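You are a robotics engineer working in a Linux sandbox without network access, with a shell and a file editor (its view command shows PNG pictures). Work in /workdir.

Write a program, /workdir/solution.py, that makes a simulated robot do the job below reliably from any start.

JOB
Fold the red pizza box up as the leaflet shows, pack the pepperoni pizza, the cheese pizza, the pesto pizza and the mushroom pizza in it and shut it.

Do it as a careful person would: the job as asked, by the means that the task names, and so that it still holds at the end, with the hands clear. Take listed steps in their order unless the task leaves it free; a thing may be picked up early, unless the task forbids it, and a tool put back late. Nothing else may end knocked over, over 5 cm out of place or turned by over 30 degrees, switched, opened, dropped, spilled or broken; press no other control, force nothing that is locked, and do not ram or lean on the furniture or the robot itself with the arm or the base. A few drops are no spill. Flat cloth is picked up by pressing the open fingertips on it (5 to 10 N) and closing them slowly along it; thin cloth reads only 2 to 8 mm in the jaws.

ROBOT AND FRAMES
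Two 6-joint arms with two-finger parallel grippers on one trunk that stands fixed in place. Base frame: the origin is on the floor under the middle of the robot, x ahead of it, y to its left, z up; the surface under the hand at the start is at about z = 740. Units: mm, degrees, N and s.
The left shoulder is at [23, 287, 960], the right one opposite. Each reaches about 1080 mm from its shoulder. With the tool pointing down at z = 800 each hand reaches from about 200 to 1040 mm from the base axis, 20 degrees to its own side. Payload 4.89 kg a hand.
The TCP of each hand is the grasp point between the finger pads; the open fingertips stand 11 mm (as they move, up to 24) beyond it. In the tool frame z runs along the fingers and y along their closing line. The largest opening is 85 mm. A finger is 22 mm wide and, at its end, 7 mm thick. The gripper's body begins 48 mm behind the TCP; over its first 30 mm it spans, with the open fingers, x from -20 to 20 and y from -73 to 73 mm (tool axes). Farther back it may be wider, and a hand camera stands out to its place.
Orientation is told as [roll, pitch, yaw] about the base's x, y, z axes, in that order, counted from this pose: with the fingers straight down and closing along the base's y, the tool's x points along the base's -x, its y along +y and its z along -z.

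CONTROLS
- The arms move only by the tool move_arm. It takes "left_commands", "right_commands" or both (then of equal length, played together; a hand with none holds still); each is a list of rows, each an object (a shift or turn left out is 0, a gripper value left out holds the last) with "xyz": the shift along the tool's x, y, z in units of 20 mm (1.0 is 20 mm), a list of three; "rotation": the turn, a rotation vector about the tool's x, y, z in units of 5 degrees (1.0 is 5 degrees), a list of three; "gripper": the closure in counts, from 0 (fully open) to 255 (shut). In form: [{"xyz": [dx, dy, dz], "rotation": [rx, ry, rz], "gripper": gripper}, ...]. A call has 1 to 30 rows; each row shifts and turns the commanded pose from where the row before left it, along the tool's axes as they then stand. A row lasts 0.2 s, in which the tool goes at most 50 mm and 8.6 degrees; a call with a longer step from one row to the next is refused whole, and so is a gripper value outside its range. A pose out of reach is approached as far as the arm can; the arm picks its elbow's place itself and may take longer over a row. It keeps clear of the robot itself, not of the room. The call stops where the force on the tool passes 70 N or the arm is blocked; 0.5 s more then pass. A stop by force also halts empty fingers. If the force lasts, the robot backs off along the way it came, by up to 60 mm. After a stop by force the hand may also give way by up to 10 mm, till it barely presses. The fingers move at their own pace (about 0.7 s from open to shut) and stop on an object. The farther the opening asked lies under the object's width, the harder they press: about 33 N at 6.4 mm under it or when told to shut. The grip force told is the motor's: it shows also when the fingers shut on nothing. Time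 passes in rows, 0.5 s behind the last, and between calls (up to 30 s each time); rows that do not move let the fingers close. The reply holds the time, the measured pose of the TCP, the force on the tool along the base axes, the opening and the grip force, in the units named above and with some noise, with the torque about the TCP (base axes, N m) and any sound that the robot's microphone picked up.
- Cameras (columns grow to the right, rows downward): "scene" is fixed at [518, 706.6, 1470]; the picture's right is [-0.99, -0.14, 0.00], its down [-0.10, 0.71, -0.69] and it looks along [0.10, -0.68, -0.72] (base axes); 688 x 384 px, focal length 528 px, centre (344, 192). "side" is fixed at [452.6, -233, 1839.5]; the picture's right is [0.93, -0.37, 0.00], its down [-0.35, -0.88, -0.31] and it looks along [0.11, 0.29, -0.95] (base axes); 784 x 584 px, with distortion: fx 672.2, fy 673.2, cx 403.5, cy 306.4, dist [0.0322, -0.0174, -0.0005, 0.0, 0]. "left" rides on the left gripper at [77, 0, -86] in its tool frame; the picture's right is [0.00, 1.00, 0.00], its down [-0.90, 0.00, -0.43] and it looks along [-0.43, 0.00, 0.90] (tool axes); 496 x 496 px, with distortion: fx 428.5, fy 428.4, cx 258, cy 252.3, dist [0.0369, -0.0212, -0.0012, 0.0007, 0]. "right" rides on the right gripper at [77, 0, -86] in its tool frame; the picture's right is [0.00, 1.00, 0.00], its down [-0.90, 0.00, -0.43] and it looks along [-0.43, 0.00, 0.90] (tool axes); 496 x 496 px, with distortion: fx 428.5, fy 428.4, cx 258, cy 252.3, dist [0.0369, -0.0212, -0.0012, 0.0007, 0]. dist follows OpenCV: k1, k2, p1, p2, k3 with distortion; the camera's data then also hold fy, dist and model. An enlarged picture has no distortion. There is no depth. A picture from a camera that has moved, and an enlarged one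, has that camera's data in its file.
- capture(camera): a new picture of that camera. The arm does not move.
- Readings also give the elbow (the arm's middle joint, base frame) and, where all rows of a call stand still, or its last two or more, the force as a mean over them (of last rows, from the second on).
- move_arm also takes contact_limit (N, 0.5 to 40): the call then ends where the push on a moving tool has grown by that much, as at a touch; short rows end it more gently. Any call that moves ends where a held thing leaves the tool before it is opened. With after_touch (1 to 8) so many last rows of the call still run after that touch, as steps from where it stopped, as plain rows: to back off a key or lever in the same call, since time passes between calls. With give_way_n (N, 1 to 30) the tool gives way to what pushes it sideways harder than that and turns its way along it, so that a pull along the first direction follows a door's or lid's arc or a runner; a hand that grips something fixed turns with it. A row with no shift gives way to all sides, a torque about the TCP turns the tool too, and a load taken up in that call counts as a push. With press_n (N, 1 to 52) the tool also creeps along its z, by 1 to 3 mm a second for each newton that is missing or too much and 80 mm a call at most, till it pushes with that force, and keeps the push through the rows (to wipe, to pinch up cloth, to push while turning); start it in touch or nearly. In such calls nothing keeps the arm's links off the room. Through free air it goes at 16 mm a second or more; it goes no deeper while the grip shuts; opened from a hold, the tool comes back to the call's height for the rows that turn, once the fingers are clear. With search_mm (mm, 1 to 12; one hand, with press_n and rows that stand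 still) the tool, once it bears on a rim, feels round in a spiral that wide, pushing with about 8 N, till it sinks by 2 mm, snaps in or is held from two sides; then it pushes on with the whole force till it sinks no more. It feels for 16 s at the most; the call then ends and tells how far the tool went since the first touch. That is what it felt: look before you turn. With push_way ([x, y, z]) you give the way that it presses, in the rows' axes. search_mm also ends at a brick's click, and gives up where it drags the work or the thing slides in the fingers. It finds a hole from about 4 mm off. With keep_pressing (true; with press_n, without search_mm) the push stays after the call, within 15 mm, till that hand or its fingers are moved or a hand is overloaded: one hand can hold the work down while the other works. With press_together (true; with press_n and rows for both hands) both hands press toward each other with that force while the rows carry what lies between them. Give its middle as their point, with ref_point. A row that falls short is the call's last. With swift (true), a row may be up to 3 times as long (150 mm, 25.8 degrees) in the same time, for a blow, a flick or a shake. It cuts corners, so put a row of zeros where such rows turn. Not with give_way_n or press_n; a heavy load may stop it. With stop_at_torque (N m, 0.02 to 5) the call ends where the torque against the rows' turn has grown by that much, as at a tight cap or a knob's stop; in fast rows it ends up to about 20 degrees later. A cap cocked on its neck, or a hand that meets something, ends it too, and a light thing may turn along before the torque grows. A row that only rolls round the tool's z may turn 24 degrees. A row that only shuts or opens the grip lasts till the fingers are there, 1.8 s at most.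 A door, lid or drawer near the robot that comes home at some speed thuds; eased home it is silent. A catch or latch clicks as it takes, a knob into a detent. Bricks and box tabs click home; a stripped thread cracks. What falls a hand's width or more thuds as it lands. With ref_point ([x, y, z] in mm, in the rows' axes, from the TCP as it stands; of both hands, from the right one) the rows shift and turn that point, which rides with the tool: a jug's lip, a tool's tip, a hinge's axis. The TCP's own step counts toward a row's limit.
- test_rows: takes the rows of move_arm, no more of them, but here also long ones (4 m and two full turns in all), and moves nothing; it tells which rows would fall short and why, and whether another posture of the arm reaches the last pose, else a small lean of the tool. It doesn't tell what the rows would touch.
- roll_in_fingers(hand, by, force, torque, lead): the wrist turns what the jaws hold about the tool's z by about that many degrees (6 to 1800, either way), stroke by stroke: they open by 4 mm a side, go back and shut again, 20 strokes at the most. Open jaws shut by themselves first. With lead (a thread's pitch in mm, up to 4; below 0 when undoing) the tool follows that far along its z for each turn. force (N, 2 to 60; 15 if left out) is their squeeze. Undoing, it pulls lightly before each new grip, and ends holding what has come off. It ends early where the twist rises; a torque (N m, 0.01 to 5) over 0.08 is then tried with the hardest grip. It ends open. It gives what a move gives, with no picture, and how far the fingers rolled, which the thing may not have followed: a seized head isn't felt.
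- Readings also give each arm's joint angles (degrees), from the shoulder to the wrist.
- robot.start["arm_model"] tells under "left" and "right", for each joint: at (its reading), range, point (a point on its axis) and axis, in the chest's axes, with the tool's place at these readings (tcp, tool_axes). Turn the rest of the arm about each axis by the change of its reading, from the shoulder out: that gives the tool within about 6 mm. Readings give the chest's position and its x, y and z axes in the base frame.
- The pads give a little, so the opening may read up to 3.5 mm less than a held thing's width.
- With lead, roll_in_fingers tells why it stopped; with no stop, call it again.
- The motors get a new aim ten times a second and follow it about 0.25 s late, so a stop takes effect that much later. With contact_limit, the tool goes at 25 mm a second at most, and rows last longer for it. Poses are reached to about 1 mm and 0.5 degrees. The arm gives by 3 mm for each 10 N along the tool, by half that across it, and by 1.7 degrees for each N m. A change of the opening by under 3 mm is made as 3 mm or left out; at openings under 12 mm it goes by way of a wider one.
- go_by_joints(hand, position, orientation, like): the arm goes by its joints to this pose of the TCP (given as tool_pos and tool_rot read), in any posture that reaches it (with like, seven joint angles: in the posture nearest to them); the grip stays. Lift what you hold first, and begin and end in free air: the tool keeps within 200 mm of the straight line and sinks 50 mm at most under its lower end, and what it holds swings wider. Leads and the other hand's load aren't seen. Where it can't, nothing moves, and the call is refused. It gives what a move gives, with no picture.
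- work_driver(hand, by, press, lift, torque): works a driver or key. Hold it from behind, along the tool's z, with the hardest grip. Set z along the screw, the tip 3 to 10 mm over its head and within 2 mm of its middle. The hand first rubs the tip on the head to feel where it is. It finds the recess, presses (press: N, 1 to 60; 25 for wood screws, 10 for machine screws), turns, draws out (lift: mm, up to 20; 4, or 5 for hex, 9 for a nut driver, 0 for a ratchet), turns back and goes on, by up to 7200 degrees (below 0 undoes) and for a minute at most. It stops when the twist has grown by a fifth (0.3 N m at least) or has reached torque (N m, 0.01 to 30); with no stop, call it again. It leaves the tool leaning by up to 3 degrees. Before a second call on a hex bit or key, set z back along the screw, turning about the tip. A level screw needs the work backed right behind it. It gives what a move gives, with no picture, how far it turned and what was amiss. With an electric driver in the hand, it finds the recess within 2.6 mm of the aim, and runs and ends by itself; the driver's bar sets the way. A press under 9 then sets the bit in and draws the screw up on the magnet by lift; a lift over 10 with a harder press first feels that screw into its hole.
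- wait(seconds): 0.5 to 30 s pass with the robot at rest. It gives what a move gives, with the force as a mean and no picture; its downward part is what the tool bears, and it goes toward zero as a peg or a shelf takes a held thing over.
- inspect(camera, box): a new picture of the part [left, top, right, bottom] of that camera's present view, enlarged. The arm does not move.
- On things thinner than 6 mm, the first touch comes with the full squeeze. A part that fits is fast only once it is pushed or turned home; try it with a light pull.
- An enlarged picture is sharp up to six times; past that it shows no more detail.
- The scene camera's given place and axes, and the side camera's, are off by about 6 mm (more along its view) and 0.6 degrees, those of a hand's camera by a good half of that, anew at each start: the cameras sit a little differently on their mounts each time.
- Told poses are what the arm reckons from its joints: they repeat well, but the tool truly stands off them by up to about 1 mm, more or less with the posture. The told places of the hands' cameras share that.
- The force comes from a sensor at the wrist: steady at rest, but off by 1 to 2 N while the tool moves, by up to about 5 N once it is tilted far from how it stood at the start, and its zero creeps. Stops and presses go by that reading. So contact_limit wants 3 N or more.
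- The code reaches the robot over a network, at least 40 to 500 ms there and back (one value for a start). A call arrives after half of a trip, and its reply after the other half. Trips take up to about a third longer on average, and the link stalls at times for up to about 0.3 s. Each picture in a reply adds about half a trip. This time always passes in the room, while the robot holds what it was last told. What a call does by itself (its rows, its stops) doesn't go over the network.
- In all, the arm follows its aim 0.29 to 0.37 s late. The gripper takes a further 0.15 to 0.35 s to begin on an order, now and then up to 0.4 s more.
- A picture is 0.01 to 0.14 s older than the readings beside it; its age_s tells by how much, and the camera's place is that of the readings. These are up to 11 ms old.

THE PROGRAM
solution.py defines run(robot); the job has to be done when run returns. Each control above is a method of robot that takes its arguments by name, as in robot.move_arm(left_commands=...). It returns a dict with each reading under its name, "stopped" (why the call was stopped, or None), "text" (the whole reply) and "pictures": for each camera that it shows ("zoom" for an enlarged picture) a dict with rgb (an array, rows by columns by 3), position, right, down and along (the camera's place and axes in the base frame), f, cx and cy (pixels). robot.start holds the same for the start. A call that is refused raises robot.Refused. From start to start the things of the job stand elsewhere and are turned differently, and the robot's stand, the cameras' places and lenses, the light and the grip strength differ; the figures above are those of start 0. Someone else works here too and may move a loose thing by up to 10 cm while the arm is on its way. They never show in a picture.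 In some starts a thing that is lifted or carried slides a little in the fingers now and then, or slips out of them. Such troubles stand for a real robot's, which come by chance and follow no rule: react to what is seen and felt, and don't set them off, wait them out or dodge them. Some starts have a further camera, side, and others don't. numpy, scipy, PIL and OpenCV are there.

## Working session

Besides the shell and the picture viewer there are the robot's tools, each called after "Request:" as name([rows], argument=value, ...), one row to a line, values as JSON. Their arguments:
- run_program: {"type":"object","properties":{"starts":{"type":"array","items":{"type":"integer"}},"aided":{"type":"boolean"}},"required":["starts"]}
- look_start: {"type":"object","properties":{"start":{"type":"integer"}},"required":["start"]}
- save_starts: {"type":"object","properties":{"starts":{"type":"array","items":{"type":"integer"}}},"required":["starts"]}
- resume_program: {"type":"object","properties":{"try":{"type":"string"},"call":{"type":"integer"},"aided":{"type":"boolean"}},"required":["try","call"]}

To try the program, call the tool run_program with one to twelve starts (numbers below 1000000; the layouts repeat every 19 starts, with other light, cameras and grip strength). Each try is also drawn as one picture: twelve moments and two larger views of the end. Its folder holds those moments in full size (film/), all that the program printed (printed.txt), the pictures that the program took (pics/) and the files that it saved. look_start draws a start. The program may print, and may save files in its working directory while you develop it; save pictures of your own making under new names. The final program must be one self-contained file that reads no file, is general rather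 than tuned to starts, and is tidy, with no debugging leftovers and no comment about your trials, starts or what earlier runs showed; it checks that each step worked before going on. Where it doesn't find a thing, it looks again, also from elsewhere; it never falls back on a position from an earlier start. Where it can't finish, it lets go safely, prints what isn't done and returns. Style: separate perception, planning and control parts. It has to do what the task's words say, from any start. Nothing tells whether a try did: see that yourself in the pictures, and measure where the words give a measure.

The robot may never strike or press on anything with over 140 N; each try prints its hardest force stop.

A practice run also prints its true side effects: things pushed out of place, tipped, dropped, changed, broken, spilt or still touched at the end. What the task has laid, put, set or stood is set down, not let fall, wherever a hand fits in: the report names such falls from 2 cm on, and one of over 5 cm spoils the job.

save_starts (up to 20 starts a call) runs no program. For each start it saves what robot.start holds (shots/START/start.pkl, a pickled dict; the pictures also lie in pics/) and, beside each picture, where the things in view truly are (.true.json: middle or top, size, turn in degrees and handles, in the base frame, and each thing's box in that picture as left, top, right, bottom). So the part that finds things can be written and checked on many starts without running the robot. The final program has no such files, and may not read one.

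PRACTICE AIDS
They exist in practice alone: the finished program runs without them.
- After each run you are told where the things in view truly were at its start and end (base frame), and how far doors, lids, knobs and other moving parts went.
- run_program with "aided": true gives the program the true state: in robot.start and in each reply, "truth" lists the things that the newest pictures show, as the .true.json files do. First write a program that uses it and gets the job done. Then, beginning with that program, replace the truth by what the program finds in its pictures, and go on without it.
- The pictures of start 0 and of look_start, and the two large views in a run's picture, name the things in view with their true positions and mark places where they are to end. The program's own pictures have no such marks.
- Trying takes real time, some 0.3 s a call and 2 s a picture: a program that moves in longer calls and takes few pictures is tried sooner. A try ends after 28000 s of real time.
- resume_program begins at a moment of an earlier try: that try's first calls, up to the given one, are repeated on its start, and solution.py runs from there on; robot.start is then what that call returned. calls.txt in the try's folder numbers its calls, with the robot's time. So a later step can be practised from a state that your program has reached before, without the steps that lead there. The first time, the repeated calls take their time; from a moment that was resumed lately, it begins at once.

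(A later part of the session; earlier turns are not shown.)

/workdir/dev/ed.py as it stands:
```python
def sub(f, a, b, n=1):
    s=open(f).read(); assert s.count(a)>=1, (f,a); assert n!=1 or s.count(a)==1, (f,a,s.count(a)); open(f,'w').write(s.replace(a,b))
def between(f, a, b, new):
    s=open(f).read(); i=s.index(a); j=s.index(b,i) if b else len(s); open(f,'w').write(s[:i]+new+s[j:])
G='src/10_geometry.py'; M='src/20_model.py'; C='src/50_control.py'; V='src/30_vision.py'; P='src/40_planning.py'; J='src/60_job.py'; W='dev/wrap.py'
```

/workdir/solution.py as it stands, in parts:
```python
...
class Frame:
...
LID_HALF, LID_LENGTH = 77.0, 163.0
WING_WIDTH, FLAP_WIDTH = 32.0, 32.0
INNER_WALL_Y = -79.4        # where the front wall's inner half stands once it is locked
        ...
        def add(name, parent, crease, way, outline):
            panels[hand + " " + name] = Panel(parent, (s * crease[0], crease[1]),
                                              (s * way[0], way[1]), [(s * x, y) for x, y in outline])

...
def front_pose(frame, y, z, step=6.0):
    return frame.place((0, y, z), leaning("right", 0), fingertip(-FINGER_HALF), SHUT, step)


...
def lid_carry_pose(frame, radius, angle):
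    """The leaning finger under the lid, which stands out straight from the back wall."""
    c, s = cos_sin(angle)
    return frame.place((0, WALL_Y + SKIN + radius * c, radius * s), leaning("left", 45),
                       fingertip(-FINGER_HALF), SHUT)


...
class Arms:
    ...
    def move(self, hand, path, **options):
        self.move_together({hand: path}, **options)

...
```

```bash
cd /workdir && sed -n 1,330p src/60_job.py
```

```text
# ======================================================================================
# The job
# ======================================================================================

TRIES = 3
TABLE_HEIGHT = 740.0
SIDES = {"right side": 1, "left side": -1}
WINGS = {"left wing": -1, "right wing": 1}
EAR_FLARE = -10.0       # how the ears stand once their side has been bent over
OPEN_LIDS = [{"back wall": wall, "lid": lid} for wall, lid in ((45, 0), (50, 40), (90, 20), (90, 55))]
PIN_FORCE, LIGHT_PIN_FORCE = 48.0, 30.0


class Job:
    """The steps of the leaflet, each followed by a look or a feel whether it worked."""

    def __init__(self, robot):
        self.arms = Arms(robot)
        self.seats = {hand: np.zeros(6) for hand in HANDS}
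        self.table = TABLE_HEIGHT
        self.box = None
        self.views = []         # the views of the last look at the box
        self.pizzas = {}        # where each pizza was last seen or held
        self.carrying = False
        self.pins = {}          # the hands that press on the box, and the y at which they do

    @property
    def frame(self):
        return self.box.frame

    # ---- looking ----------------------------------------------------------------------

    def view(self, hand, pose=None):
        if pose is not None:
            self.arms.move(hand, [pose])
        return View(self.arms.picture(hand), self.seats[hand])

    def park(self, hand):
        self.arms.move(hand, [PARKED[hand]])

    def survey(self):
        """Finds the flat blank and charts the table around it."""
        views = []
        for spots in SURVEYS:
            self.arms.move_together({hand: [view_from(hand, vec(*spot, self.table), 600.0, tilt=10.0)]
                                     for hand, spot in zip(HANDS, spots)})
            views += [self.view(hand) for hand in HANDS]
            chart = TableMap(views, self.table)
            self.box, seen = chart.find_blank()
            if seen > 0.75 and len(views) > len(HANDS):
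                return chart
        raise Trouble("the flat box is not to be seen")

    def learn_seat(self, hand):
        """Fits the flat blank and the seat of the hand's camera to views from all round."""
        views = [self.view(hand, view_from(hand, self.frame.to_base((0, y, 0)), distance, yaw, tilt))
                 for y, distance, yaw, tilt in SEAT_VIEWS]
        fit = fit_box(views, rough_fit(views[2:3], self.box), learn_seat=True)
        if min(fit.support) < 25 or sum(fit.support) < 400:
            return False
        self.box, self.seats[hand] = fit.box, fit.seat
        return True

    def look(self, hand, y, creases=(), distance=380.0, tilt=15.0, loose=True, guesses=()):
        """Brings the bends of these creases, and the place of a loose box, up to date.

        guesses are sets of bends to try besides the noted ones.
        """
        views = []
        for shift, yaw, more in ((0, 0, 0), (30, -25, -15), (-20, 25, 10)):
            target = self.frame.to_base((0, y + OWN_SIDE[hand] * shift, 0))
            views.append(self.view(hand, view_from(hand, target, distance, self.frame.yaw + yaw, tilt + more)))
            rough = max((rough_fit(views, Box(self.frame, {**self.box.bends, **guess}), creases, loose)
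                         for guess in ({}, *guesses)), key=lambda box: agreement(views, box))
            fit = fit_box(views, rough, creases, loose)
            if (max(fit.support) > 40 or sum(fit.support) > 55) and fit.spread[:3].max() < 0.6:
                seen = {name: fit.box.bends[name] for name, spread in zip(creases, fit.spread[3:]) if spread < 10.0}
                self.box, self.views = Box(fit.box.frame, {**self.box.bends, **seen}), views
                return
        raise Trouble("the box is not to be made out")

    def looks_bent(self, crease, unbent):
        """Whether the last look shows the crease as it is noted rather than at unbent."""
        other = Box(self.frame, {**self.box.bends, crease: unbent})
        return agreement(self.views, self.box) >= agreement(self.views, other)

    # ---- pinning ----------------------------------------------------------------------

    def pin(self, hand, y, force):
        """Presses the box's floor onto the table with the hand's shut fingers."""
        arms = self.arms
        arms.move(hand, [pin_pose(self.frame, hand, y, height) for height in (200, 50, 9)])
        arms.zero_force(hand)
        self.pins[hand] = y
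        if not arms.touch(hand, pin_pose(self.frame, hand, y, -5), 4.0):
            raise Trouble("the box's floor was not felt")
        arms.bear(hand, force * Z)

    def unpin(self, hand):
        self.arms.unload(hand)
        y = self.pins.pop(hand)
        self.arms.move(hand, [pin_pose(self.frame, hand, y, height) for height in (25, 70, 200)])
        self.park(hand)

    # ---- laying the blank ready -------------------------------------------------------

    def lay_ready(self):
        """Slides the blank to lie across the table with its lid to the left."""
        failed = []
        for _ in range(3 * TRIES):
            chart = self.survey()
            self.park("right")
            if not self.learn_seat("left"):
                continue
            plan = plan_slide(chart.room(self.box), self.frame, [cage for cage in CAGES if cage not in failed])
            if plan is None:
                failed = []
            elif not self.reach_over(plan.cage):
                continue
            elif not self.slide(plan.cage, plan.route):
                failed.append(plan.cage)
            elif not plan.whole:
                failed = []
            elif self.lies_ready():
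                return
        raise Trouble("the flat box could not be laid ready")

    def lead(self, cage, frames, out, up, **options):
        self.arms.move_together({hand: [cage_pose(frame, hand, cage, out, up) for frame in frames]
                                 for hand in HANDS}, **options)

    def reach_over(self, cage):
        """Brings the hands over the cage's corners, if the blank still lies where it was seen."""
        for hand in HANDS:
            self.arms.move(hand, [within_reach(hand, cage_pose(self.frame, hand, cage, 1, 200)),
                                  cage_pose(self.frame, hand, cage, 1, 60)])
        fit = fit_box([self.view("left")], self.box)
        if fit.support[0] > 15 and np.linalg.norm(fit.box.frame.origin - self.frame.origin) < 6.0:
            return True
        self.lead(cage, [self.frame], 1, 150)
        return False

    def slide(self, cage, route):
        """Leads the caged blank along route; tells whether the fingers found the table and got there."""
        arms, start = self.arms, self.frame
        self.lead(cage, [start], 1, 12)
        for hand in HANDS:
            arms.touch(hand, cage_pose(start, hand, cage, 1, -8))
        arrived = all(arms.point(hand, fingertip())[2] > self.table - 3.0 for hand in HANDS)
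        if arrived:
            try:
                self.lead(cage, [start] + route, 0, 0, step=CREEP)
                self.box = Box(route[-1])
                self.lead(cage, [self.frame], 0.5, 4, step=CREEP, settle=0)
            except Trouble:
                arrived = False
        arms.move_together({hand: [lifted(hand, arms.aim[hand], self.table + 170.0)] for hand in HANDS})
        return arrived

    def lies_ready(self):
        """Looks the blank over with each hand in turn; tells whether it lies straight."""
        for hand, other in (("right", "left"), ("left", "right")):
            self.park(other)
            if not self.learn_seat(hand):
                return False
        return abs(wrap(self.frame.yaw)) < 6.0

    # ---- folding ----------------------------------------------------------------------

    def lift(self, hand, lift, thrust, angle):
        """Raises a flat panel by its edge; returns the load that the finger bore at the end."""
        arms = self.arms
        arms.move(hand, [lift.beside(6, 90), lift.beside(6, 6)])
        arms.zero_force(hand)
        arms.touch(hand, lift.beside(6, -4))
        arms.move(hand, [arms.against(hand, lift.raised(0), 6.0 * lift.push_back(0) + Z)._replace(step=CREEP)])
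        felt = arms.force(hand) @ lift.push_back(0) > 2.0
        lift.edge = lift.edge + (lift.gap(arms.point(hand, lift.corner)) if felt else -3.0) * lift.outward
        arms.move(hand, [arms.against(hand, lift.raised(a), thrust * lift.push_back(a) + (a == 0) * Z)
                         for a in (0, 0, 0, *sweep(0, angle, 4.0))])
        loaded = arms.force(hand)
        arms.move(hand, [lift.left_off(angle)])
        return np.linalg.norm(loaded - arms.force(hand))

    def fold_sides(self):
        arms = self.arms
        self.pin("right", -28, PIN_FORCE)
        self.look("left", 90)
        for name, s in SIDES.items():
            for attempt in range(TRIES + 1):
                flat = self.box.bends.get(name, 0.0) < 14.0
                if flat and self.lift("left", side_lift(self.frame, s), 16.0 + 3.0 * attempt, 55) < 3.5:
                    self.look("left", 90, [side for side in SIDES if side in self.box.bends or side == name])
                    continue
                beside = [self.frame.place((s * 128, 45, z), DOWN, fingertip(s * FINGER_HALF)) for z in (55, 2)]
                arms.move("left", beside + [side_pose(self.frame, s, a) for a in sweep(16, 156, 6)])
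                arms.wait(8.0)
                arms.move("left", [side_pose(self.frame, s, a) for a in sweep(156, 70, 8)]
                          + [self.frame.place((s * 120, 45, 100), DOWN)])
                ears = [name.replace("side", ear) for ear in ("back ear", "front ear")]
                self.box.bends.update({name: 87.0, **dict.fromkeys(ears, EAR_FLARE)})
                self.look("left", 90, [side for side in SIDES if side in self.box.bends])
                if self.box.bends[name] > 75.0:
                    break
            else:
                raise Trouble("the %s does not stay up" % name)

    def fold_ears(self, hand, end):
        """Bends both ears at one end in so far that they spring back to square."""
        todo = {side.replace("side", "back ear" if end > 0 else "front ear"): s for side, s in SIDES.items()}
        for _ in range(TRIES):
            for name, s in todo.items():
                self.arms.move(hand, [ear_pose(self.frame, s, end, -40, height) for height in (100, 14)]
                               + [ear_pose(self.frame, s, end, a) for a in sweep(-40, 153, 8)])
                self.arms.wait(8.0)
                self.arms.move(hand, [ear_pose(self.frame, s, end, a) for a in sweep(153, 75, 10)]
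                               + [ear_pose(self.frame, s, end, 75, 100)])
                self.box.bends[name] = 90.0
            self.look(hand, 85 * end, list(SIDES))
            todo = {name: s for name, s in todo.items() if not self.looks_bent(name, EAR_FLARE)}
            if not todo:
                return
        raise Trouble("an ear does not stay in")

    def fold_back_ears(self):
        self.arms.bear("right", LIGHT_PIN_FORCE * Z)
        self.fold_ears("left", 1)

    def fold_front_ears(self):
        self.unpin("right")
        self.look("left", 60, list(SIDES))
        self.pin("left", 28, LIGHT_PIN_FORCE)
        self.look("right", -85, list(SIDES))
        self.fold_ears("right", -1)

    def roll_front_wall(self):
        arms = self.arms
        for s in SIDES.values():
            arms.move("right", [side_pose(self.frame, s, a, -45, up) for a, up in
                                ((60, 80), (60, 0), (80, 0), (93, 0), (93, 0), (93, 0), (60, 0), (60, 80))])
        arms.bear("left", PIN_FORCE * Z)
        for attempt in range(TRIES + 1):
            if self.box.bends.get("front wall", 0.0) < 13.0:
                self.lift("right", front_lift(self.frame), 12.0 + 2.0 * attempt, 55)
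                self.arms.move("right", [front_pose(self.frame, -180, 150, 30.0)], settle=0)
                self.box.bends["front wall"] = 20.0
                self.look("right", -110, ["front wall", *SIDES], tilt=0.0, loose=False)
                if self.box.bends["front wall"] < 13.0:
                    continue
            arms.move("right", [front_pose(self.frame, -180, z, 30.0) for z in (100, 10)]
                      + front_roll_path(self.frame))
            arms.wait(5.0)
            arms.move("right", [front_pose(self.frame, y, z, 10.0) for y, z in ((-35, 40), (-45, 70), (-60, 110))])
            self.box.bends.update({"front wall": 52.0, "wall top": 56.0, "inner wall": 34.0})
            self.look("right", -85, ["front wall", *SIDES], loose=False)
            if self.box.bends["front wall"] > 40.0:
                return
        raise Trouble("the front wall does not stay up")

    def lock_front_wall(self):
        """Pinches the wall's halves together over the ears and presses its tabs home."""
        arms, frame = self.arms, self.frame
        arms.bear("left", LIGHT_PIN_FORCE * Z)
        arms.clicks = 0
        for _ in range(TRIES):
            arms.move("right", [wall_pinch_pose(frame, -125, z, 70, 25) for z in (100, 28)])
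            arms.move("right", [wall_pinch_pose(frame, y, z, 70, 25, step=6.0) for y, z in ((-105, 30), (-88, 33))])
            arms.move("right", [wall_pinch_pose(frame, -88, 34, w, 25) for w in (62, 54, 46, 40, 37)])
            arms.move("right", wall_gather_path(frame))
            for z, opening, asked in ((7, 25, 25), (8, 19, 17), (9.5, 15, 11), (11, 11, SHUT), (12, 9.7, SHUT),
                                      (9, 9.7, SHUT)):
                arms.move("right", [wall_pinch_pose(frame, -87.5, z, opening, asked=asked)], settle=4)
            arms.grip("right", 30.0)
            arms.nudge("right", 90.0 * Z, 40.0)
            for x in (0, -45, 45):
                self.press_wall_top(x)
                if arms.clicks >= 2:
                    self.box.bends.update(dict.fromkeys(["front wall", "wall top", "inner wall", *SIDES], 90.0))
                    return
        raise Trouble("the front wall's tabs did not click home")

    def press_wall_top(self, x):
        above, top = (self.frame.place((x, -81.5, z), DOWN, opening=SHUT) for z in (70, 43.5))
        self.arms.move("right", [above, top._replace(pos=top.pos + 7 * Z)])
        self.arms.move("right", [self.arms.against("right", top, force * Z) for force in range(4, 29, 4)])
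        self.arms.move("right", [top._replace(step=6.0), above])

    def look_at_lid(self, creases=()):
        self.look("left", 140, ["back wall", "lid", *SIDES, *creases], 450.0)
        return self.box.bends["back wall"] + self.box.bends["lid"]

    def raise_back_wall(self):
        """Creases the back wall by the lid, which is left standing out at a slope."""
        arms = self.arms
        self.park("right")
        self.unpin("left")
        self.look("right", 0, list(SIDES), 420.0)
        self.pin("right", 60, PIN_FORCE)
        slope = self.look_at_lid()
        for attempt in range(2 * TRIES):
            if slope < 8.0:
                self.lift("left", back_lift(self.frame), min(12.0 + 2.0 * attempt, 16.0), 54)
                arms.move("left", [self.frame.place((-150, 170, 200), DOWN)])
                self.box.bends["back wall"] = 20.0
            else:
                arms.move("left", [lid_carry_pose(self.frame, r, a) for r, a in ((300, 50), (280, 20), (260, 5), (215, 5))])
                arms.move("left", [lid_carry_pose(self.frame, 215, a) for a in (*sweep(5, 84, 6), 88, 92, 96, 100)])
                arms.wait(6.0)
                arms.move("left", [lid_carry_pose(self.frame, 215, a) for a in sweep(100, 36, 8)]
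                          + [lid_carry_pose(self.frame, 280, 36), lid_carry_pose(self.frame, 330, 55)])
                self.box.bends["back wall"] = 42.0
            slope = self.look_at_lid()
            if slope > 34.0:
                arms.bear("right", LIGHT_PIN_FORCE * Z)
                return
        raise Trouble("the back wall does not stay up")

    def behind_lid(self, x):
        return self.frame.place((x, 330, 260), turn(X, -45) @ DOWN)

    def fold_wing(self, name, s):
        """Rolls the wing up between the fingers, then squeezes it over onto the lid."""
        arms = self.arms
        slope = self.look_at_lid([wing for wing in WINGS if wing in self.box.bends])
        for _ in range(TRIES + 1):
            frame, bend = self.frame, self.box.bends.get(name, 0.0)
            arms.move("left", [self.behind_lid(100 * s)], settle=0)
            if bend < 35.0:
                arms.move("left", [wing_pinch_pose(frame, s, slope, 0, 70, up) for up in (230, 124)])
                arms.move("left", [wing_pinch_pose(frame, s, slope, 0)], settle=6)
```

```bash
cd /workdir && sed -n 331,700p src/60_job.py
```

```text
                if arms.opening("left") > 1.0:
                    arms.move("left", [wing_pinch_pose(frame, s, slope, a) for a in sweep(0, 100, 7)])
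                    arms.wait(3.0)
                    arms.move("left", [wing_pinch_pose(frame, s, slope, a) for a in sweep(100, 58, 7)])
                    bend = 56.0
                arms.move("left", [wing_pinch_pose(frame, s, slope, bend, 24)], settle=4)
                arms.move("left", [wing_pinch_pose(frame, s, slope, bend, 24, 170),
                                   wing_pinch_pose(frame, s, slope, bend, 24, 190, 60)])
            else:
                def astride(out, height, roll, opening, up=128.0, raised=0.0):
                    return wing_straddle_pose(frame, s, slope + raised, out, height, roll, opening, up)

                def backing(roll, opening):
                    return astride(-WING_STRADDLE, -SKIN, roll, opening, raised=5.0)

                arms.move("left", [astride(30, -20, 40, 72, 190), astride(30, -20, 40, 72),
                                   astride(-WING_STRADDLE, -20, 40, 72)])
                arms.move("left", [backing(40, 72)])
                arms.move("left", wing_squeeze_path(frame, s, slope + 5.0))
                for asked in (14.0, 10.0, 6.0):
                    if arms.opening("left") > 13.0:
                        arms.move("left", [backing(90, 13.0)._replace(opening=asked)], settle=5)
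                arms.wait(8.0)
                bend = 96.0 if arms.opening("left") < 15.0 else 75.0
                arms.move("left", [backing(90, opening) for opening in (20, 30, 40, 50, 50, 50)]
                          + [astride(-WING_STRADDLE, -10, 90, 66), astride(40, -10, 90, 66),
                             astride(40, -10, 90, 66, 200)])
            arms.move("left", [self.behind_lid(100 * s)], settle=0)
            self.box.bends[name] = bend
            slope = self.look_at_lid([wing for wing in WINGS if wing in self.box.bends])
            if self.box.bends[name] > 90.0:
                return
        raise Trouble("the %s does not stay in" % name)

    def fold_wings(self):
        for name, s in WINGS.items():
            self.fold_wing(name, s)

    def fold_flap(self):
        """Creases the flap just enough to go in, so that it stays springy."""
        arms = self.arms
        for _ in range(TRIES):
            frame, slope = self.frame, self.box.bends["back wall"] + self.box.bends["lid"]
            arms.move("left", [self.behind_lid(0)] + [flap_pinch_pose(frame, slope, 0, 70, r) for r in (50, 9)])
            arms.move("left", [flap_pinch_pose(frame, slope, 0)], settle=6)
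            if arms.opening("left") > 1.0:
                arms.move("left", [flap_pinch_pose(frame, slope, a) for a in sweep(0, 100, 7)])
                arms.wait(3.0)
                arms.move("left", [flap_pinch_pose(frame, slope, a, raised=0.3 * (100 - a)) for a in sweep(100, 56, 7)]
                          + [flap_pinch_pose(frame, slope, 56, raised=5)])
                self.box.bends["flap"] = 56.0
            bend = self.box.bends.get("flap", 0.0)
            arms.move("left", [flap_pinch_pose(frame, slope, bend, 30, raised=bend / 11)], settle=4)
            arms.move("left", [flap_pinch_pose(frame, slope, bend, 30, 80, raised=bend / 11)])
            self.look_at_lid(["flap", *WINGS])
            if self.box.bends["flap"] > 35.0:
                return
        raise Trouble("the lid's flap does not stay bent")

    # ---- packing ----------------------------------------------------------------------

    def sight_pizzas(self, spot, distance, span):
        """Looks straight down on a spot and notes the pizzas that lie round it."""
        level = vec(*spot[:2], self.table + TRAY_FLOOR + PIZZA_HEIGHT)
        view = self.view("right", view_from("right", level, distance, tilt=25.0))
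        found = find_pizzas(view, level, span)
        self.pizzas.update(found)
        return view, found

    def find_pizza(self, name):
        """A close view from straight above the named pizza, and the middle of its top."""
        spots = [self.frame.to_base((x, y, 0)) for x, y in PIZZA_SEARCH]
        for spot in spots + [None]:
            for _ in range(TRIES):
                if name not in self.pizzas:
                    break
                guess = self.pizzas.pop(name)
                view, found = self.sight_pizzas(guess, 260.0, 130.0)
                if name in found and np.linalg.norm((found[name] - guess)[:2]) < 30.0:
                    return view, found[name]
            if spot is not None:
                self.sight_pizzas(spot, 520.0, 280.0)
        raise Trouble("the %s pizza is not to be seen" % name)

    def in_box(self, points, margin=0.0):
        return np.abs(self.frame.to_local(points)[..., :2]).max(axis=-1) < -INNER_WALL_Y - margin

    def plan_pick(self, name, view, top, failed):
        """The pizza's top at its true height, and the yaw at which to take it."""
        ground, floor = (("card", CARD) if self.in_box(top) else
                         ("tray", TRAY_FLOOR) if on_tray(view, top) else ("table", 0.0))

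        def is_free(points):
            free = self.in_box(points, 3.0) if ground == "card" else view.shows(ground, points)
            for other in set(self.pizzas) - {name}:
                free &= np.linalg.norm((points - self.pizzas[other])[:, :2], axis=1) > PIZZA_WIDTH / 2.0
            return free

        top = vec(*top[:2], self.table + floor + PIZZA_HEIGHT)
        return top, plan_grip(is_free, top, self.frame.yaw + 45.0, failed)

    def pick(self, top, yaw):
        """Takes the pizza by its rim; tells whether it is in the fingers."""
        arms = self.arms
        arms.move("right", [pizza_pose(top, yaw, above, PICK_OPENING) for above in (70.0, 22.0)])
        if arms.touch("right", pizza_pose(top, yaw), 5.0, 2.5):
            arms.nudge("right", 0.5 * Z)
        if arms.pose("right").pos[2] < pizza_pose(top, yaw, GRIP_DEPTH - 2.5).pos[2]:
            arms.grip("right", 56.0)
            arms.grip("right", HOLD_OPENING)
            if self.holds_pizza():
                return True
        self.leave_pizza(PICK_OPENING)
        return False

    def holds_pizza(self):
        self.carrying = abs(self.arms.opening("right") - PIZZA_WIDTH) < 2.0
        return self.carrying

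    def leave_pizza(self, opening=FREE_OPENING):
        self.arms.grip("right", opening)
        self.carrying = False
        self.arms.nudge("right", 70.0 * Z, 15.0)

    def carry(self, name, path):
        """Follows path for as long as the pizza stays in the fingers; tells whether it did."""
        for pose in path:
            self.arms.move("right", [pose], settle=0)
            self.pizzas[name] = pose.pos
            if not self.holds_pizza():
                self.arms.nudge("right", 70.0 * Z, 20.0)
                return False
        return True

    def lower(self, top, yaw):
        """Lowers the held pizza until it rests; tells whether that is with its top near top."""
        arms = self.arms
        if arms.touch("right", pizza_pose(top, yaw, GRIP_DEPTH), step=3.0):
            return False
        for _ in range(TRIES):
            arms.touch("right", pizza_pose(top, yaw, -2.5))
            if arms.pose("right").pos[2] < pizza_pose(top, yaw, 2.0).pos[2]:
                break
        return True

    def transfer(self, name, top, yaw, place):
        """Sets the held pizza down at place or, if that is blocked, where it was; false if it slips out."""
        path = carry_path(self.frame, top, yaw, place, self.in_box(top, 20.0))
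        if not self.carry(name, path):
            return False
        if not self.lower(place, self.frame.yaw + 45.0):
            if not self.carry(name, path[::-1]):
                return False
            self.lower(top, yaw)
        self.leave_pizza()
        return True

    def pack_pizza(self, name):
        """Takes the pizza to its place in the box until it is set down and seen to lie there."""
        failed, fell = [], False
        for _ in range(4 * TRIES):
            self.look("right", 20, [], 420.0)
            place = self.frame.to_base((*PLACES[name], CARD + PIZZA_HEIGHT))
            view, top = self.find_pizza(name)
            if not fell and np.linalg.norm((top - place)[:2]) < 6.0:
                return
            top, yaw = self.plan_pick(name, view, top, failed)
            if self.pick(top, yaw):
                fell = not self.transfer(name, top, yaw, place)
            else:
                failed.append(yaw)
        raise Trouble("the %s pizza could not be packed" % name)

    def pack(self):
        self.park("left")
        self.unpin("right")
        for name in PLACES:
            self.pack_pizza(name)
        _, found = self.sight_pizzas(self.frame.origin, 260.0, 130.0)
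        for name in PLACES:
            if name not in found or not self.in_box(found[name], 20.0):
                self.pack_pizza(name)

    # ---- shutting ---------------------------------------------------------------------

    def swing_lid_over(self):
        """The right hand holds the front wall down while the left one pushes the lid over."""
        arms, frame = self.arms, self.frame
        arms.move("right", [front_hold_pose(frame, y, z) for y, z in ((-130, 160), (-110, 110), (-87.8, 52))])
        arms.zero_force("right")
        if not arms.touch("right", front_hold_pose(frame, -87.8, 35), 4.0):
            raise Trouble("the front wall was not felt")
        arms.bear("right", 12.0 * Z)
        behind = lid_push_pose(frame, 30, 148)
        arms.move("left", [self.behind_lid(0), behind._replace(pos=behind.pos + frame.axes @ vec(0, 70, 40)), behind]
                  + [lid_push_pose(frame, a, np.interp(a, (95, 145), (148, 85))) for a in sweep(30, 150, 5)])
        arms.unload("right")

    def tuck_flap(self):
        """The right hand takes the lid over and tucks its flap in; the left one backs the box."""
        arms, frame = self.arms, self.frame
        arms.move("right", [front_hold_pose(frame, -135, 110), front_hold_pose(frame, -125, 170)]
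                  + [lid_press_pose(frame, gap, 128, 85, off=off) for gap, off in ((30, 50), (30, 5), (24, 0))])
        arms.move("left", [lid_push_pose(frame, 150, 85, 30), back_stop_pose(frame, 110, 80),
                           back_stop_pose(frame, 100, 33)])
        arms.move("right", [lid_press_pose(frame, gap, 128, 85) for gap in (19, 14)])
        arms.move("left", [back_stop_pose(frame, 88.3, 33)], step=5.0)
        arms.move("right", [lid_press_pose(frame, 14, 128, opening, 5) for opening in (75, 66, 58, 58, 58)]
                  + [flap_tuck_pose(frame, 14, 56)])
        arms.move("right", [flap_tuck_pose(frame, 14, a, 0.13 * (a - 56)) for a in sweep(56, 100, 5)])
        arms.move("right", [flap_tuck_pose(frame, gap, 100, 6.0) for gap in sweep(14, 8, 1)])
        arms.move("left", [back_stop_pose(frame, 92, 33)], step=2.0)
        arms.move("right", [flap_tuck_pose(frame, 8, 100), flap_tuck_pose(frame, 8, 85),
                            lid_press_pose(frame, 8, 135, 64, 0)])

    def press_lid_home(self):
        arms, frame = self.arms, self.frame
        for gap in (5, 2, 0, -1):
            arms.move("right", [lid_press_pose(frame, gap, 135, 64, -6)])
        arms.wait(3.0)
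        arms.move("right", [lid_press_pose(frame, 0, 135, 64, -6, off) for off in (10, 120)])
        arms.move("left", [back_stop_pose(frame, 100, 33), back_stop_pose(frame, 150, 150)])
        self.park("left")

    def shut(self):
        for _ in range(TRIES):
            self.look("right", 20, [], 420.0)
            self.swing_lid_over()
            self.tuck_flap()
            self.press_lid_home()
            self.box.bends.update(dict.fromkeys(["back wall", "lid", "flap", *WINGS], 90.0))
            self.arms.wait(5.0)
            self.look("right", 0, ["back wall", "lid"], 380.0, -20.0, guesses=OPEN_LIDS)
            if self.box.bends["back wall"] + self.box.bends["lid"] > 176.0:
                return
        raise Trouble("the lid does not stay shut")

    def steps(self):
        return [("laying the box ready", self.lay_ready),
                ("folding the sides", self.fold_sides),
                ("folding the back ears", self.fold_back_ears),
                ("folding the front ears", self.fold_front_ears),
                ("rolling the front wall", self.roll_front_wall),
                ("locking the front wall", self.lock_front_wall),
                ("raising the back wall", self.raise_back_wall),
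                ("folding the lid's wings", self.fold_wings),
                ("folding the lid's flap", self.fold_flap),
                ("packing the pizzas", self.pack),
                ("shutting the lid", self.shut)]

    def let_go(self):
        """Leaves the work as it stands and takes both hands clear."""
        for hand in HANDS:
            try:
                if hand in self.pins:
                    self.unpin(hand)
                if hand == "right" and self.carrying:
                    pose = self.arms.aim[hand]
                    self.arms.touch(hand, pose._replace(pos=vec(*pose.pos[:2], self.table + 22.0)))
                    self.leave_pizza()
                self.arms.move(hand, [lifted(hand, self.arms.aim[hand], self.table + 300.0)], step=20.0)
            except (Trouble, self.arms.robot.Refused) as trouble:
                print("The %s hand could not be taken clear: %s." % (hand, trouble))


def run(robot):
    job = Job(robot)
    steps = job.steps()
    for index, (_, step) in enumerate(steps):
        try:
            step()
        except (Trouble, robot.Refused) as trouble:
            print("Not done: %s; %s." % (", ".join(name for name, _ in steps[index:]), trouble))
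            break
    else:
        print("The box is folded, packed and shut.")
    job.let_go()
```

```bash
cd /workdir && cat sum.sh; ls runs/067_start128; cat runs/067_start128/printed.txt; for d in runs/067_* runs/066_*; do echo $d; ls $d | tr '\n' ' '; echo; done | head -10; grep -n -i "stop" runs/067_start128/calls.txt | head
```

```text
#!/bin/bash
# sum.sh RUNPREFIX : last steps of each start
for d in /workdir/runs/$1_*; do echo "== $(basename $d)"; grep -E "70 N|reach|blocked|left the tool" $d/log.txt | cut -c1-90; grep -E "^STEP" $d/log.txt | tail -${2:-1} | sed "s/'//g; s/ 740\. *\]/]/; s/STEP \([0-9]*\) .* call/\1/" | cut -c1-230; tail -3 $d/printed.txt | cut -c1-300; done; date
calls.txt
film
film.png
pics
printed.txt
solution.py
The box is folded, packed and shut.
runs/067_start105
calls.txt film film.png pics printed.txt solution.py 
runs/067_start108
calls.txt film film.png pics printed.txt solution.py 
runs/067_start117
calls.txt film film.png pics printed.txt solution.py 
runs/067_start120
calls.txt film film.png pics printed.txt solution.py 
runs/067_start128
calls.txt film film.png pics printed.txt solution.py 
```

```bash
cd /workdir && cat build.sh; ls dev; head -30 runs/067_start128/calls.txt; wc -l runs/067_start128/calls.txt
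```

```text
#!/bin/bash
# build.sh final | build.sh FIRST LAST [STATE]
cd /workdir
python3 - "$@" <<'PY'
import glob,sys
s='\n\n'.join(open(f).read() for f in sorted(glob.glob('src/*.py')))
if sys.argv[1]!='final':
    s+='\nFIRST,LAST,STATE,FINE=%s,%s,%r,%r\n'%(sys.argv[1],sys.argv[2],(sys.argv+[''])[3],(sys.argv+['',''])[4])+open('dev/wrap.py').read()
compile(s,'solution.py','exec'); open('solution.py','w').write(s)
PY
collect.py
data.py
e1.py
e10.py
e11.py
e12.py
e13.py
e14.py
e15.py
e16.py
e17.py
e18.py
e19.py
e2.py
e20.py
e21.py
e22.py
e23.py
e24.py
e3.py
e4.py
e5.py
e6.py
e7.py
e8.py
e9.py
ed.py
exp_slide.py
lib0.py
m.png
m1.py
m2.py
mont.py
outl.py
showgrip.py
solution_067.py
t_chart.py
t_expo.py
t_grip.py
t_shut.py
topviews.py
wrap.py
1 2.8 s move_arm
2 3.0 s capture
3 3.2 s capture
4 6.4 s move_arm
5 6.6 s capture
6 6.9 s capture
7 10.6 s move_arm
8 14.7 s move_arm
9 14.8 s capture
10 17.6 s move_arm
11 17.7 s capture
12 21.2 s move_arm
13 21.4 s capture
14 24.9 s move_arm
15 25.0 s capture
16 27.7 s move_arm
17 27.9 s capture
18 31.6 s move_arm
19 31.7 s capture
20 37.9 s move_arm
21 43.1 s move_arm
22 43.2 s capture
23 44.8 s move_arm
24 47.5 s move_arm
25 50.1 s move_arm
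26 51.4 s move_arm
27 58.3 s move_arm
28 65.1 s move_arm
29 72.0 s move_arm
30 78.8 s move_arm
437 runs/067_start128/calls.txt
```

```bash
cd /workdir && cat dev/wrap.py; for d in runs/066_* runs/061_*; do echo "== $d"; grep -E "^STEP (7|8|10) " $d/log.txt | sed "s/'//g" | cut -c1-330; done | head -70
```

```text
# ---------------- development wrapper ----------------
import pickle, sys, time as _time
np.set_printoptions(precision=1, suppress=True, linewidth=220)
LOG = open('log.txt', 'w')
def log(*a): print(*a, file=LOG, flush=True)
TR = {}; FRESH = set(); NCALL = [0]; SHOWN = {}
SHORT = lambda n: ''.join(w[0] for w in n.split()) if ' ' in n else n
def tframe():
    t = TR.get('red pizza box')
    if not t: return None
    L = {'left side': (-81.5, 0), 'right side': (81.5, 0), 'back wall': (0, 86.6), 'front wall': (0, -86.6)}
    A = [(0, 0)]; B = [t['centre'][:2]]
    for n, p in L.items():
        if 'red pizza box ' + n in FRESH: A.append(p); B.append(TR['red pizza box ' + n]['pivot'][:2])
    A = np.array(A, float); B = np.array(B, float); y = t['yaw']
    if len(A) > 2:
        a = A - A.mean(0); c = B - B.mean(0)
        y += np.clip(wrap(np.degrees(np.arctan2((a[:, 0] * c[:, 1] - a[:, 1] * c[:, 0]).sum(), (a * c).sum())) - y), -.5, .5)
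    return Frame([*(B - A @ turn(Z, y)[:2, :2].T).mean(0), 740], y)
def tbends(): return {n[14:].replace('lid ', '').replace('lid', 'lid'): t['now'] for n, t in TR.items() if 'now' in t and n in FRESH}
class Spy:
    def __init__(s, r): s.r = r; s.Refused = r.Refused; s.start = r.start; s.take(r.start)
    def take(s, r):
        if r.get('truth'):
            FRESH.clear()
            for t in r['truth']: TR[t['name']] = t; FRESH.add(t['name'])
        return r
    def __getattr__(s, k):
        def f(**kw):
            NCALL[0] += 1; r = s.take(getattr(s.r, k)(**kw))
            for l in r['text'].split('\n'):
                if 'heard' in l or 'stopped' in l or 'reach' in l or 'keep' in l and 'clear' in l: log('   #', l[:170])
            return r
        return f
def held(arms, f):
    if f.f_code.co_name not in ('carry', 'lower', 'touch', 'pick'): return ()
    P = [(np.linalg.norm(d), n[:3], d) for n, t in TR.items() if n.endswith(' pizza') and n in FRESH for d in [np.array(t['centre']) - arms.pose('right').pos]]
    return min(P, key=lambda p: p[0])[1:] if P and min(p[0] for p in P) < 80 else ()
_run0 = Arms._run
def _run(self, paths, *a, **kw):
    if a: return _run0(self, paths, *a, **kw)
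    f = sys._getframe(1)
    while f.f_code.co_name in ('move', 'move_together', 'nudge', 'lead', 'grip', '_run'): f = f.f_back
    if f.f_code.co_name in FINE.split(',') and len(paths) == 1 and len(list(paths.values())[0]) > 1:
        (h, P), = paths.items()
        for p in P:
            r = _run(self, {h: [p]}, **kw)
            if r: break
        return r
    r = _run0(self, paths, **kw); F = tframe() or (JOB[0].box.frame if JOB[0].box else None)
    if 'dev' in FINE:
        for h in paths:
            p, a = self.pose(h), self.aim[h]
            log('      dev', f.f_code.co_name, h[0], p.pos - a.pos, np.round(Rotation.from_matrix(p.rot @ a.rot.T).as_rotvec(degrees=True), 2).tolist(), [l[:100] for l in self.reading['text'].split('\n') if ':' not in l[:32] and 'as was asked' not in l and 'allow' not in l and l.strip()] or '')
    if F and f.f_code.co_name not in ('view', 'park', 'survey', 'bear', 'pin', 'unpin', 'unload', 'let_go'):
        b = tbends(); ch = {SHORT(n): round(v) for n, v in b.items() if abs(v - SHOWN.get(n, 0)) > 1.5}; SHOWN.update({n: v for n, v in b.items() if SHORT(n) in ch})
        j = JOB[0].box.frame
        log('  ', NCALL[0], f.f_code.co_name, *[x for h in paths for x in (h[0], F.to_local(self.point(h, fingertip())), self.force(h) @ F.axes, self.opening(h), self.reading[h + '_grasp_force'])], ch or '', *held(self, f), 'box', j.to_local(F.origin)[:2], round(wrap(F.yaw - j.yaw), 1))
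    return r
Arms._run = _run
_fit0 = fit_box
def fit_box(views, box, creases=(), loose=True, **kw):
    fit = _fit0(views, box, creases, loose, **kw); F = tframe(); b = tbends()
    log(' FIT', sys._getframe(1).f_code.co_name, 'err', *((F.to_local(fit.box.frame.origin)[:2], round(wrap(fit.box.frame.yaw - F.yaw), 1)) if F else (fit.box.frame.origin, fit.box.frame.yaw)), {SHORT(n): (round(float(fit.box.bends[n]), 1), b.get(n)) for n in creases} or '', 'sp', fit.spread, fit.support, fit.seat if kw else '')
    return fit
JOB = [None]
_steps0 = Job.steps
def steps(self):
    JOB[0] = self; out = []
    for i, (name, fn) in enumerate(_steps0(self)):
        if not FIRST <= i <= LAST: continue
        def g(name=name, fn=fn, i=i):
            F = tframe(); log('STEP', i, name, 'call', NCALL[0], 't', self.arms.reading['t'], *((F.origin, round(F.yaw, 1)) if F else ()), {SHORT(n[14:].replace('lid ', '')): round(t['now']) for n, t in TR.items() if abs(t.get('now', 0)) > 1})
            pickle.dump(({k: v for k, v in vars(self).items() if k not in ('arms', 'box', 'views')}, self.box and (self.frame.origin, self.frame.yaw, self.box.bends), {h: tuple(p) for h, p in self.arms.aim.items()}, self.arms.unloaded, NCALL[0]), open('state%d.pkl' % i, 'wb'))
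            fn()
            if i == LAST: g(name='end', fn=lambda: None, i=i + 1)
        out.append((name, g))
    if FIRST:
        d, b, aim, self.arms.unloaded, n = pickle.load(open('/workdir/runs/%s/state%d.pkl' % (STATE, FIRST), 'rb')); NCALL[0] += n
        vars(self).update(d); self.box = Box(Frame(b[0], b[1]), b[2]); self.arms.aim = {h: Pose(*p) for h, p in aim.items()}
    return out
Job.steps = steps
_main = run
def run(robot):
    spy = Spy(robot)
    if 'left_tool_pos' not in robot.start: spy.start = spy.wait(seconds=0.5)
    _main(spy)
== runs/066_start10
STEP 7 folding the lids wings call 211 t 661.1 [566.6  92.2 740. ] -0.2 {ls: 89, bw: 42, lbe: 90, rs: 89, fw: 89, lfe: 90, rbe: 88, wt: 91, iw: 88, rfe: 90}
STEP 8 folding the lids flap call 259 t 807.0 [565.8  92.6 740. ] 0.2 {ls: 89, bw: 42, lbe: 90, rs: 89, fw: 89, lfe: 90, rbe: 88, wt: 90, lw: 158, iw: 88, rfe: 90, rw: 160, flap: -1}
STEP 10 shutting the lid call 356 t 1035.3 [565.8  92.6 740. ] 0.2 {ls: 89, bw: 41, lbe: 90, rs: 89, fw: 89, lfe: 90, rbe: 88, wt: 90, lw: 90, iw: 88, rfe: 90, rw: 92, flap: 56}
== runs/066_start12
STEP 7 folding the lids wings call 273 t 804.7 [590.2  40.  740. ] -0.7 {bw: 42, lbe: 89, rbe: 89, lw: 1, ls: 89, rs: 89, fw: 89, rfe: 90, wt: 90, iw: 89, lfe: 90}
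STEP 8 folding the lids flap call 323 t 944.5 [588.8  39.8 740. ] -0.7 {bw: 42, lbe: 89, rbe: 89, lw: 157, ls: 89, rw: 163, rs: 89, fw: 89, rfe: 90, wt: 90, iw: 89, lfe: 90}
STEP 10 shutting the lid call 420 t 1170.0 [588.8  39.6 740. ] -0.8 {bw: 40, lbe: 89, rbe: 89, lw: 91, ls: 89, rw: 98, rs: 89, flap: 56, fw: 89, rfe: 90, wt: 90, iw: 89, lfe: 90}
== runs/066_start13
== runs/066_start15
STEP 7 folding the lids wings call 220 t 684.7 [589.8  40.2 740. ] 0.0 {rs: 89, bw: 42, fw: 89, rbe: 89, ls: 89, rfe: 90, wt: 90, iw: 88, lbe: 91, lfe: 90, lw: 1}
STEP 8 folding the lids flap call 269 t 827.1 [589.8  41.  740. ] 0.5 {rs: 89, bw: 42, fw: 89, rbe: 89, ls: 89, rfe: 90, wt: 90, iw: 89, lbe: 91, lfe: 90, lw: 155, rw: 158}
STEP 10 shutting the lid call 389 t 1103.6 [589.6  40.6 740. ] 0.3 {rs: 89, bw: 41, fw: 89, rbe: 89, ls: 89, rfe: 90, wt: 90, iw: 89, lbe: 91, lfe: 90, lw: 87, rw: 94, flap: 56}
== runs/066_start17
STEP 7 folding the lids wings call 215 t 622.9 [593.2  39.6 740. ] -0.5 {lbe: 88, bw: 42, ls: 89, rbe: 90, lfe: 90, rs: 89, fw: 89, wt: 90, iw: 89, rfe: 90}
STEP 8 folding the lids flap call 264 t 755.4 [592.4  40.  740. ] -0.5 {lbe: 88, lw: 157, bw: 42, ls: 89, rbe: 90, flap: -1, rw: 155, lfe: 90, rs: 89, fw: 89, wt: 90, iw: 89, rfe: 90}
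STEP 10 shutting the lid call 363 t 968.0 [592.2  39.8 740. ] -0.7 {lbe: 88, lw: 94, bw: 41, ls: 89, rbe: 90, flap: 56, rw: 87, lfe: 90, rs: 89, fw: 89, wt: 90, iw: 89, rfe: 90}
== runs/066_start18
STEP 7 folding the lids wings call 205 t 631.5 [590.4  39.6 740. ] -1.0 {ls: 89, lbe: 90, bw: 42, fw: 89, lfe: 90, rs: 89, wt: 91, rbe: 89, iw: 88, lw: 1, rfe: 90}
STEP 8 folding the lids flap call 256 t 777.8 [590.4  40.  740. ] -0.5 {ls: 89, lbe: 90, bw: 42, fw: 89, lfe: 90, rs: 89, wt: 91, rbe: 89, iw: 88, lw: 163, rfe: 90, rw: 153}
STEP 10 shutting the lid call 355 t 1009.6 [590.4  40.1 740. ] -0.9 {ls: 89, lbe: 90, bw: 41, fw: 89, lfe: 90, rs: 89, wt: 91, rbe: 89, iw: 88, lw: 94, rfe: 90, rw: 91, flap: 56}
== runs/066_start9
STEP 7 folding the lids wings call 239 t 640.8 [587.8  60.2 740. ] -1.4 {bw: 42, lbe: 88, rbe: 89, ls: 89, fw: 89, wt: 91, rs: 89, iw: 88, rfe: 90, lfe: 90}
STEP 8 folding the lids flap call 287 t 765.6 [587.6  60.4 740. ] -1.0 {lw: 165, rw: 157, bw: 42, lbe: 88, rbe: 89, ls: 89, fw: 89, wt: 90, rs: 89, iw: 88, rfe: 90, lfe: 90}
STEP 10 shutting the lid call 396 t 974.6 [587.6  60.4 740. ] -1.0 {lw: 98, flap: 56, rw: 93, bw: 40, lbe: 88, rbe: 89, ls: 89, fw: 89, wt: 90, rs: 89, iw: 89, rfe: 90, lfe: 90}
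== runs/061_start10
== runs/061_start11
STEP 7 folding the lids wings call 218 t 660.5 [593.2  80.2 740. ] -1.4 {rbe: 88, bw: 42, rs: 89, lbe: 89, lw: 1, ls: 89, rfe: 90, fw: 89, wt: 91, iw: 88, lfe: 90}
STEP 8 folding the lids flap call 266 t 794.7 [592.2  81.  740. ] -1.4 {rbe: 88, bw: 42, rs: 89, rw: 153, lbe: 89, lw: 159, ls: 89, rfe: 90, fw: 89, wt: 90, iw: 88, lfe: 90}
STEP 10 shutting the lid call 365 t 1010.2 [592.2  80.8 740. ] -1.4 {rbe: 88, bw: 40, rs: 89, rw: 92, lbe: 89, lw: 95, ls: 89, rfe: 90, fw: 89, wt: 90, iw: 88, lfe: 90, flap: 56}
== runs/061_start14
STEP 7 folding the lids wings call 250 t 733.6 [590.2  50.2 740. ] -2.0 {lbe: 89, bw: 42, ls: 89, rbe: 86, rs: 89, fw: 89, wt: 91, iw: 88, rfe: 90, lfe: 90}
STEP 8 folding the lids flap call 300 t 868.4 [589.4  50.2 740. ] -2.2 {lw: 154, lbe: 89, bw: 42, rw: 162, ls: 89, rbe: 86, rs: 89, fw: 89, wt: 91, iw: 88, rfe: 90, lfe: 90}
STEP 10 shutting the lid call 397 t 1082.8 [589.4  50.3 740. ] -2.3 {lw: 91, lbe: 89, flap: 56, bw: 40, rw: 97, ls: 89, rbe: 86, rs: 89, fw: 89, wt: 91, iw: 88, rfe: 90, lfe: 90}
== runs/061_start16
STEP 7 folding the lids wings call 211 t 668.1 [586.8  43.  740. ] -0.5 {ls: 89, lfe: 90, lbe: 90, fw: 89, wt: 90, bw: 42, iw: 88, rs: 89, rfe: 90, lw: 1, rbe: 89}
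STEP 8 folding the lids flap call 260 t 809.5 [586.8  43.2 740. ] 0.0 {ls: 89, lfe: 90, lbe: 90, fw: 89, wt: 90, bw: 42, iw: 89, rs: 89, rfe: 90, lw: 165, rbe: 89, rw: 154}
STEP 10 shutting the lid call 369 t 1059.5 [586.8  43.  740. ] 0.0 {ls: 89, lfe: 90, lbe: 90, fw: 89, wt: 90, bw: 41, iw: 89, rs: 89, rfe: 90, lw: 98, rbe: 89, rw: 92, flap: 56}
== runs/061_start8
STEP 7 folding the lids wings call 235 t 645.7 [591.8  42.2 740. ] 0.0 {ls: 89, bw: 42, fw: 89, lbe: 89, rs: 89, lfe: 90, wt: 91, rbe: 89, iw: 88, rfe: 90, lw: 1}
STEP 8 folding the lids flap call 283 t 768.8 [591.2  43.8 740. ] 0.7 {ls: 89, bw: 42, fw: 89, lbe: 89, rs: 89, lfe: 90, wt: 91, rbe: 89, iw: 88, rfe: 90, rw: 157, lw: 153, flap: -1}
STEP 10 shutting the lid call 384 t 973.8 [590.8  43.8 740. ] 0.7 {ls: 89, bw: 40, fw: 89, lbe: 89, rs: 89, lfe: 90, wt: 90, rbe: 89, iw: 88, rfe: 90, rw: 89, lw: 91, flap: 56}
== runs/061_start9
```

```bash
cd /workdir && PYTHONPATH=dev python3 - <<'E'
from ed import *
sub(M,"WING_WIDTH, FLAP_WIDTH = 32.0, 32.0","WING_WIDTH = 32.0")
sub(J,"""                arms.move("left", [lid_carry_pose(self.frame, r, a) for r, a in ((300, 50), (280, 20), (260, 5), (215, 5))])""",
"""                arms.move("left", [lid_carry_pose(self.frame, r, a)
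                                   for r, a in ((300, 50), (280, 20), (260, 5), (215, 5))])""")
sub(J,"""                self.arms.move("right", [front_pose(self.frame, -180, 150, 30.0)], settle=0)""","""                arms.move("right", [front_pose(self.frame, -180, 150, 30.0)], settle=0)""")
E
./build.sh final; diff solution.py dev/solution_067.py; awk 'length>120' solution.py; python3 -m pyflakes solution.py 2>&1 | head; python3 - <<'E'
import ast,re
s=open('/workdir/solution.py').read()
t=ast.parse(s)
names=set()
for n in ast.walk(t):
    if isinstance(n,(ast.FunctionDef,ast.ClassDef)): names.add(n.name)
    if isinstance(n,ast.Name) and isinstance(n.ctx,ast.Store): names.add(n.id)
    if isinstance(n,ast.Attribute) and isinstance(n.ctx,ast.Store): names.add(n.attr)
    if isinstance(n,ast.arg): names.add(n.arg)
print([n for n in names if len(re.findall(r'\b'+re.escape(n)+r'\b',s))<2])
print([(k,k%19) for k in range(200,240)])
E
grep -n -E "^#|^$" solution.py | head -0; grep -n -B3 -A1 "^# =====" solution.py | head -60
```

```text
107c107
< WING_WIDTH = 32.0
---
> WING_WIDTH, FLAP_WIDTH = 32.0, 32.0
1243c1243
<                 arms.move("right", [front_pose(self.frame, -180, 150, 30.0)], settle=0)
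---
>                 self.arms.move("right", [front_pose(self.frame, -180, 150, 30.0)], settle=0)
1304,1305c1304
<                 arms.move("left", [lid_carry_pose(self.frame, r, a)
<                                    for r, a in ((300, 50), (280, 20), (260, 5), (215, 5))])
---
>                 arms.move("left", [lid_carry_pose(self.frame, r, a) for r, a in ((300, 50), (280, 20), (260, 5), (215, 5))])
python3.13: No module named pyflakes
['run']
[(200, 10), (201, 11), (202, 12), (203, 13), (204, 14), (205, 15), (206, 16), (207, 17), (208, 18), (209, 0), (210, 1), (211, 2), (212, 3), (213, 4), (214, 5), (215, 6), (216, 7), (217, 8), (218, 9), (219, 10), (220, 11), (221, 12), (222, 13), (223, 14), (224, 15), (225, 16), (226, 17), (227, 18), (228, 0), (229, 1), (230, 2), (231, 3), (232, 4), (233, 5), (234, 6), (235, 7), (236, 8), (237, 9), (238, 10), (239, 11)]
15-from scipy import ndimage
16-from scipy.spatial.transform import Rotation
17-
18:# ======================================================================================
19-# Geometry
20:# ======================================================================================
21-
--
94-
95-
96-
97:# ======================================================================================
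98-# Box model: x to the right, y toward the lid, origin on the table under the box's floor
99:# ======================================================================================
100-
--
178-                for name, panel in PANELS.items()]
179-
180-
181:# ======================================================================================
182-# Perception
183:# ======================================================================================
184-
--
450-    return view.shows("tray", top + ring).mean() > 0.33
451-
452-
453:# ======================================================================================
454-# Planning: where to look
455:# ======================================================================================
456-
--
487-    return within_reach(hand, camera_pose(target, distance, yaw, tilt, opening))
488-
489-
490:# ======================================================================================
491-# Planning: sliding the flat blank to where both hands can work on it
492:# ======================================================================================
493-
--
554-    return best[1]
555-
556-
557:# ======================================================================================
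558-# Planning: the folds, in the box's frame
559:# ======================================================================================
560-
--
784-                       turn(X, tilt) @ DOWN, fingertip(0, -1, opening), opening)
785-
786-
787:# ======================================================================================
788-# Planning: the pizzas
789:# ======================================================================================
790-
--
824-    return [at(top, LOW, yaw), at(gate, LOW, placed), at(gate, HIGH, placed), at(place, HIGH, placed)]
825-
826-
827:# ======================================================================================
```

```bash
cd /workdir && sed -i "s|s='\\\\n\\\\n'.join(open(f).read() for f in sorted(glob.glob('src/\*.py')))|s='\\\\n\\\\n\\\\n'.join(open(f).read().strip('\\\\n') for f in sorted(glob.glob('src/*.py')))+'\\\\n'|" build.sh && grep -n "join" build.sh && ./build.sh final && wc -l solution.py && md5sum solution.py
```

```text
6:s='\n\n\n'.join(open(f).read().strip('\n') for f in sorted(glob.glob('src/*.py')))+'\n'
1602 solution.py
924ec0b959ca509414f844c360d1ea08  solution.py
```

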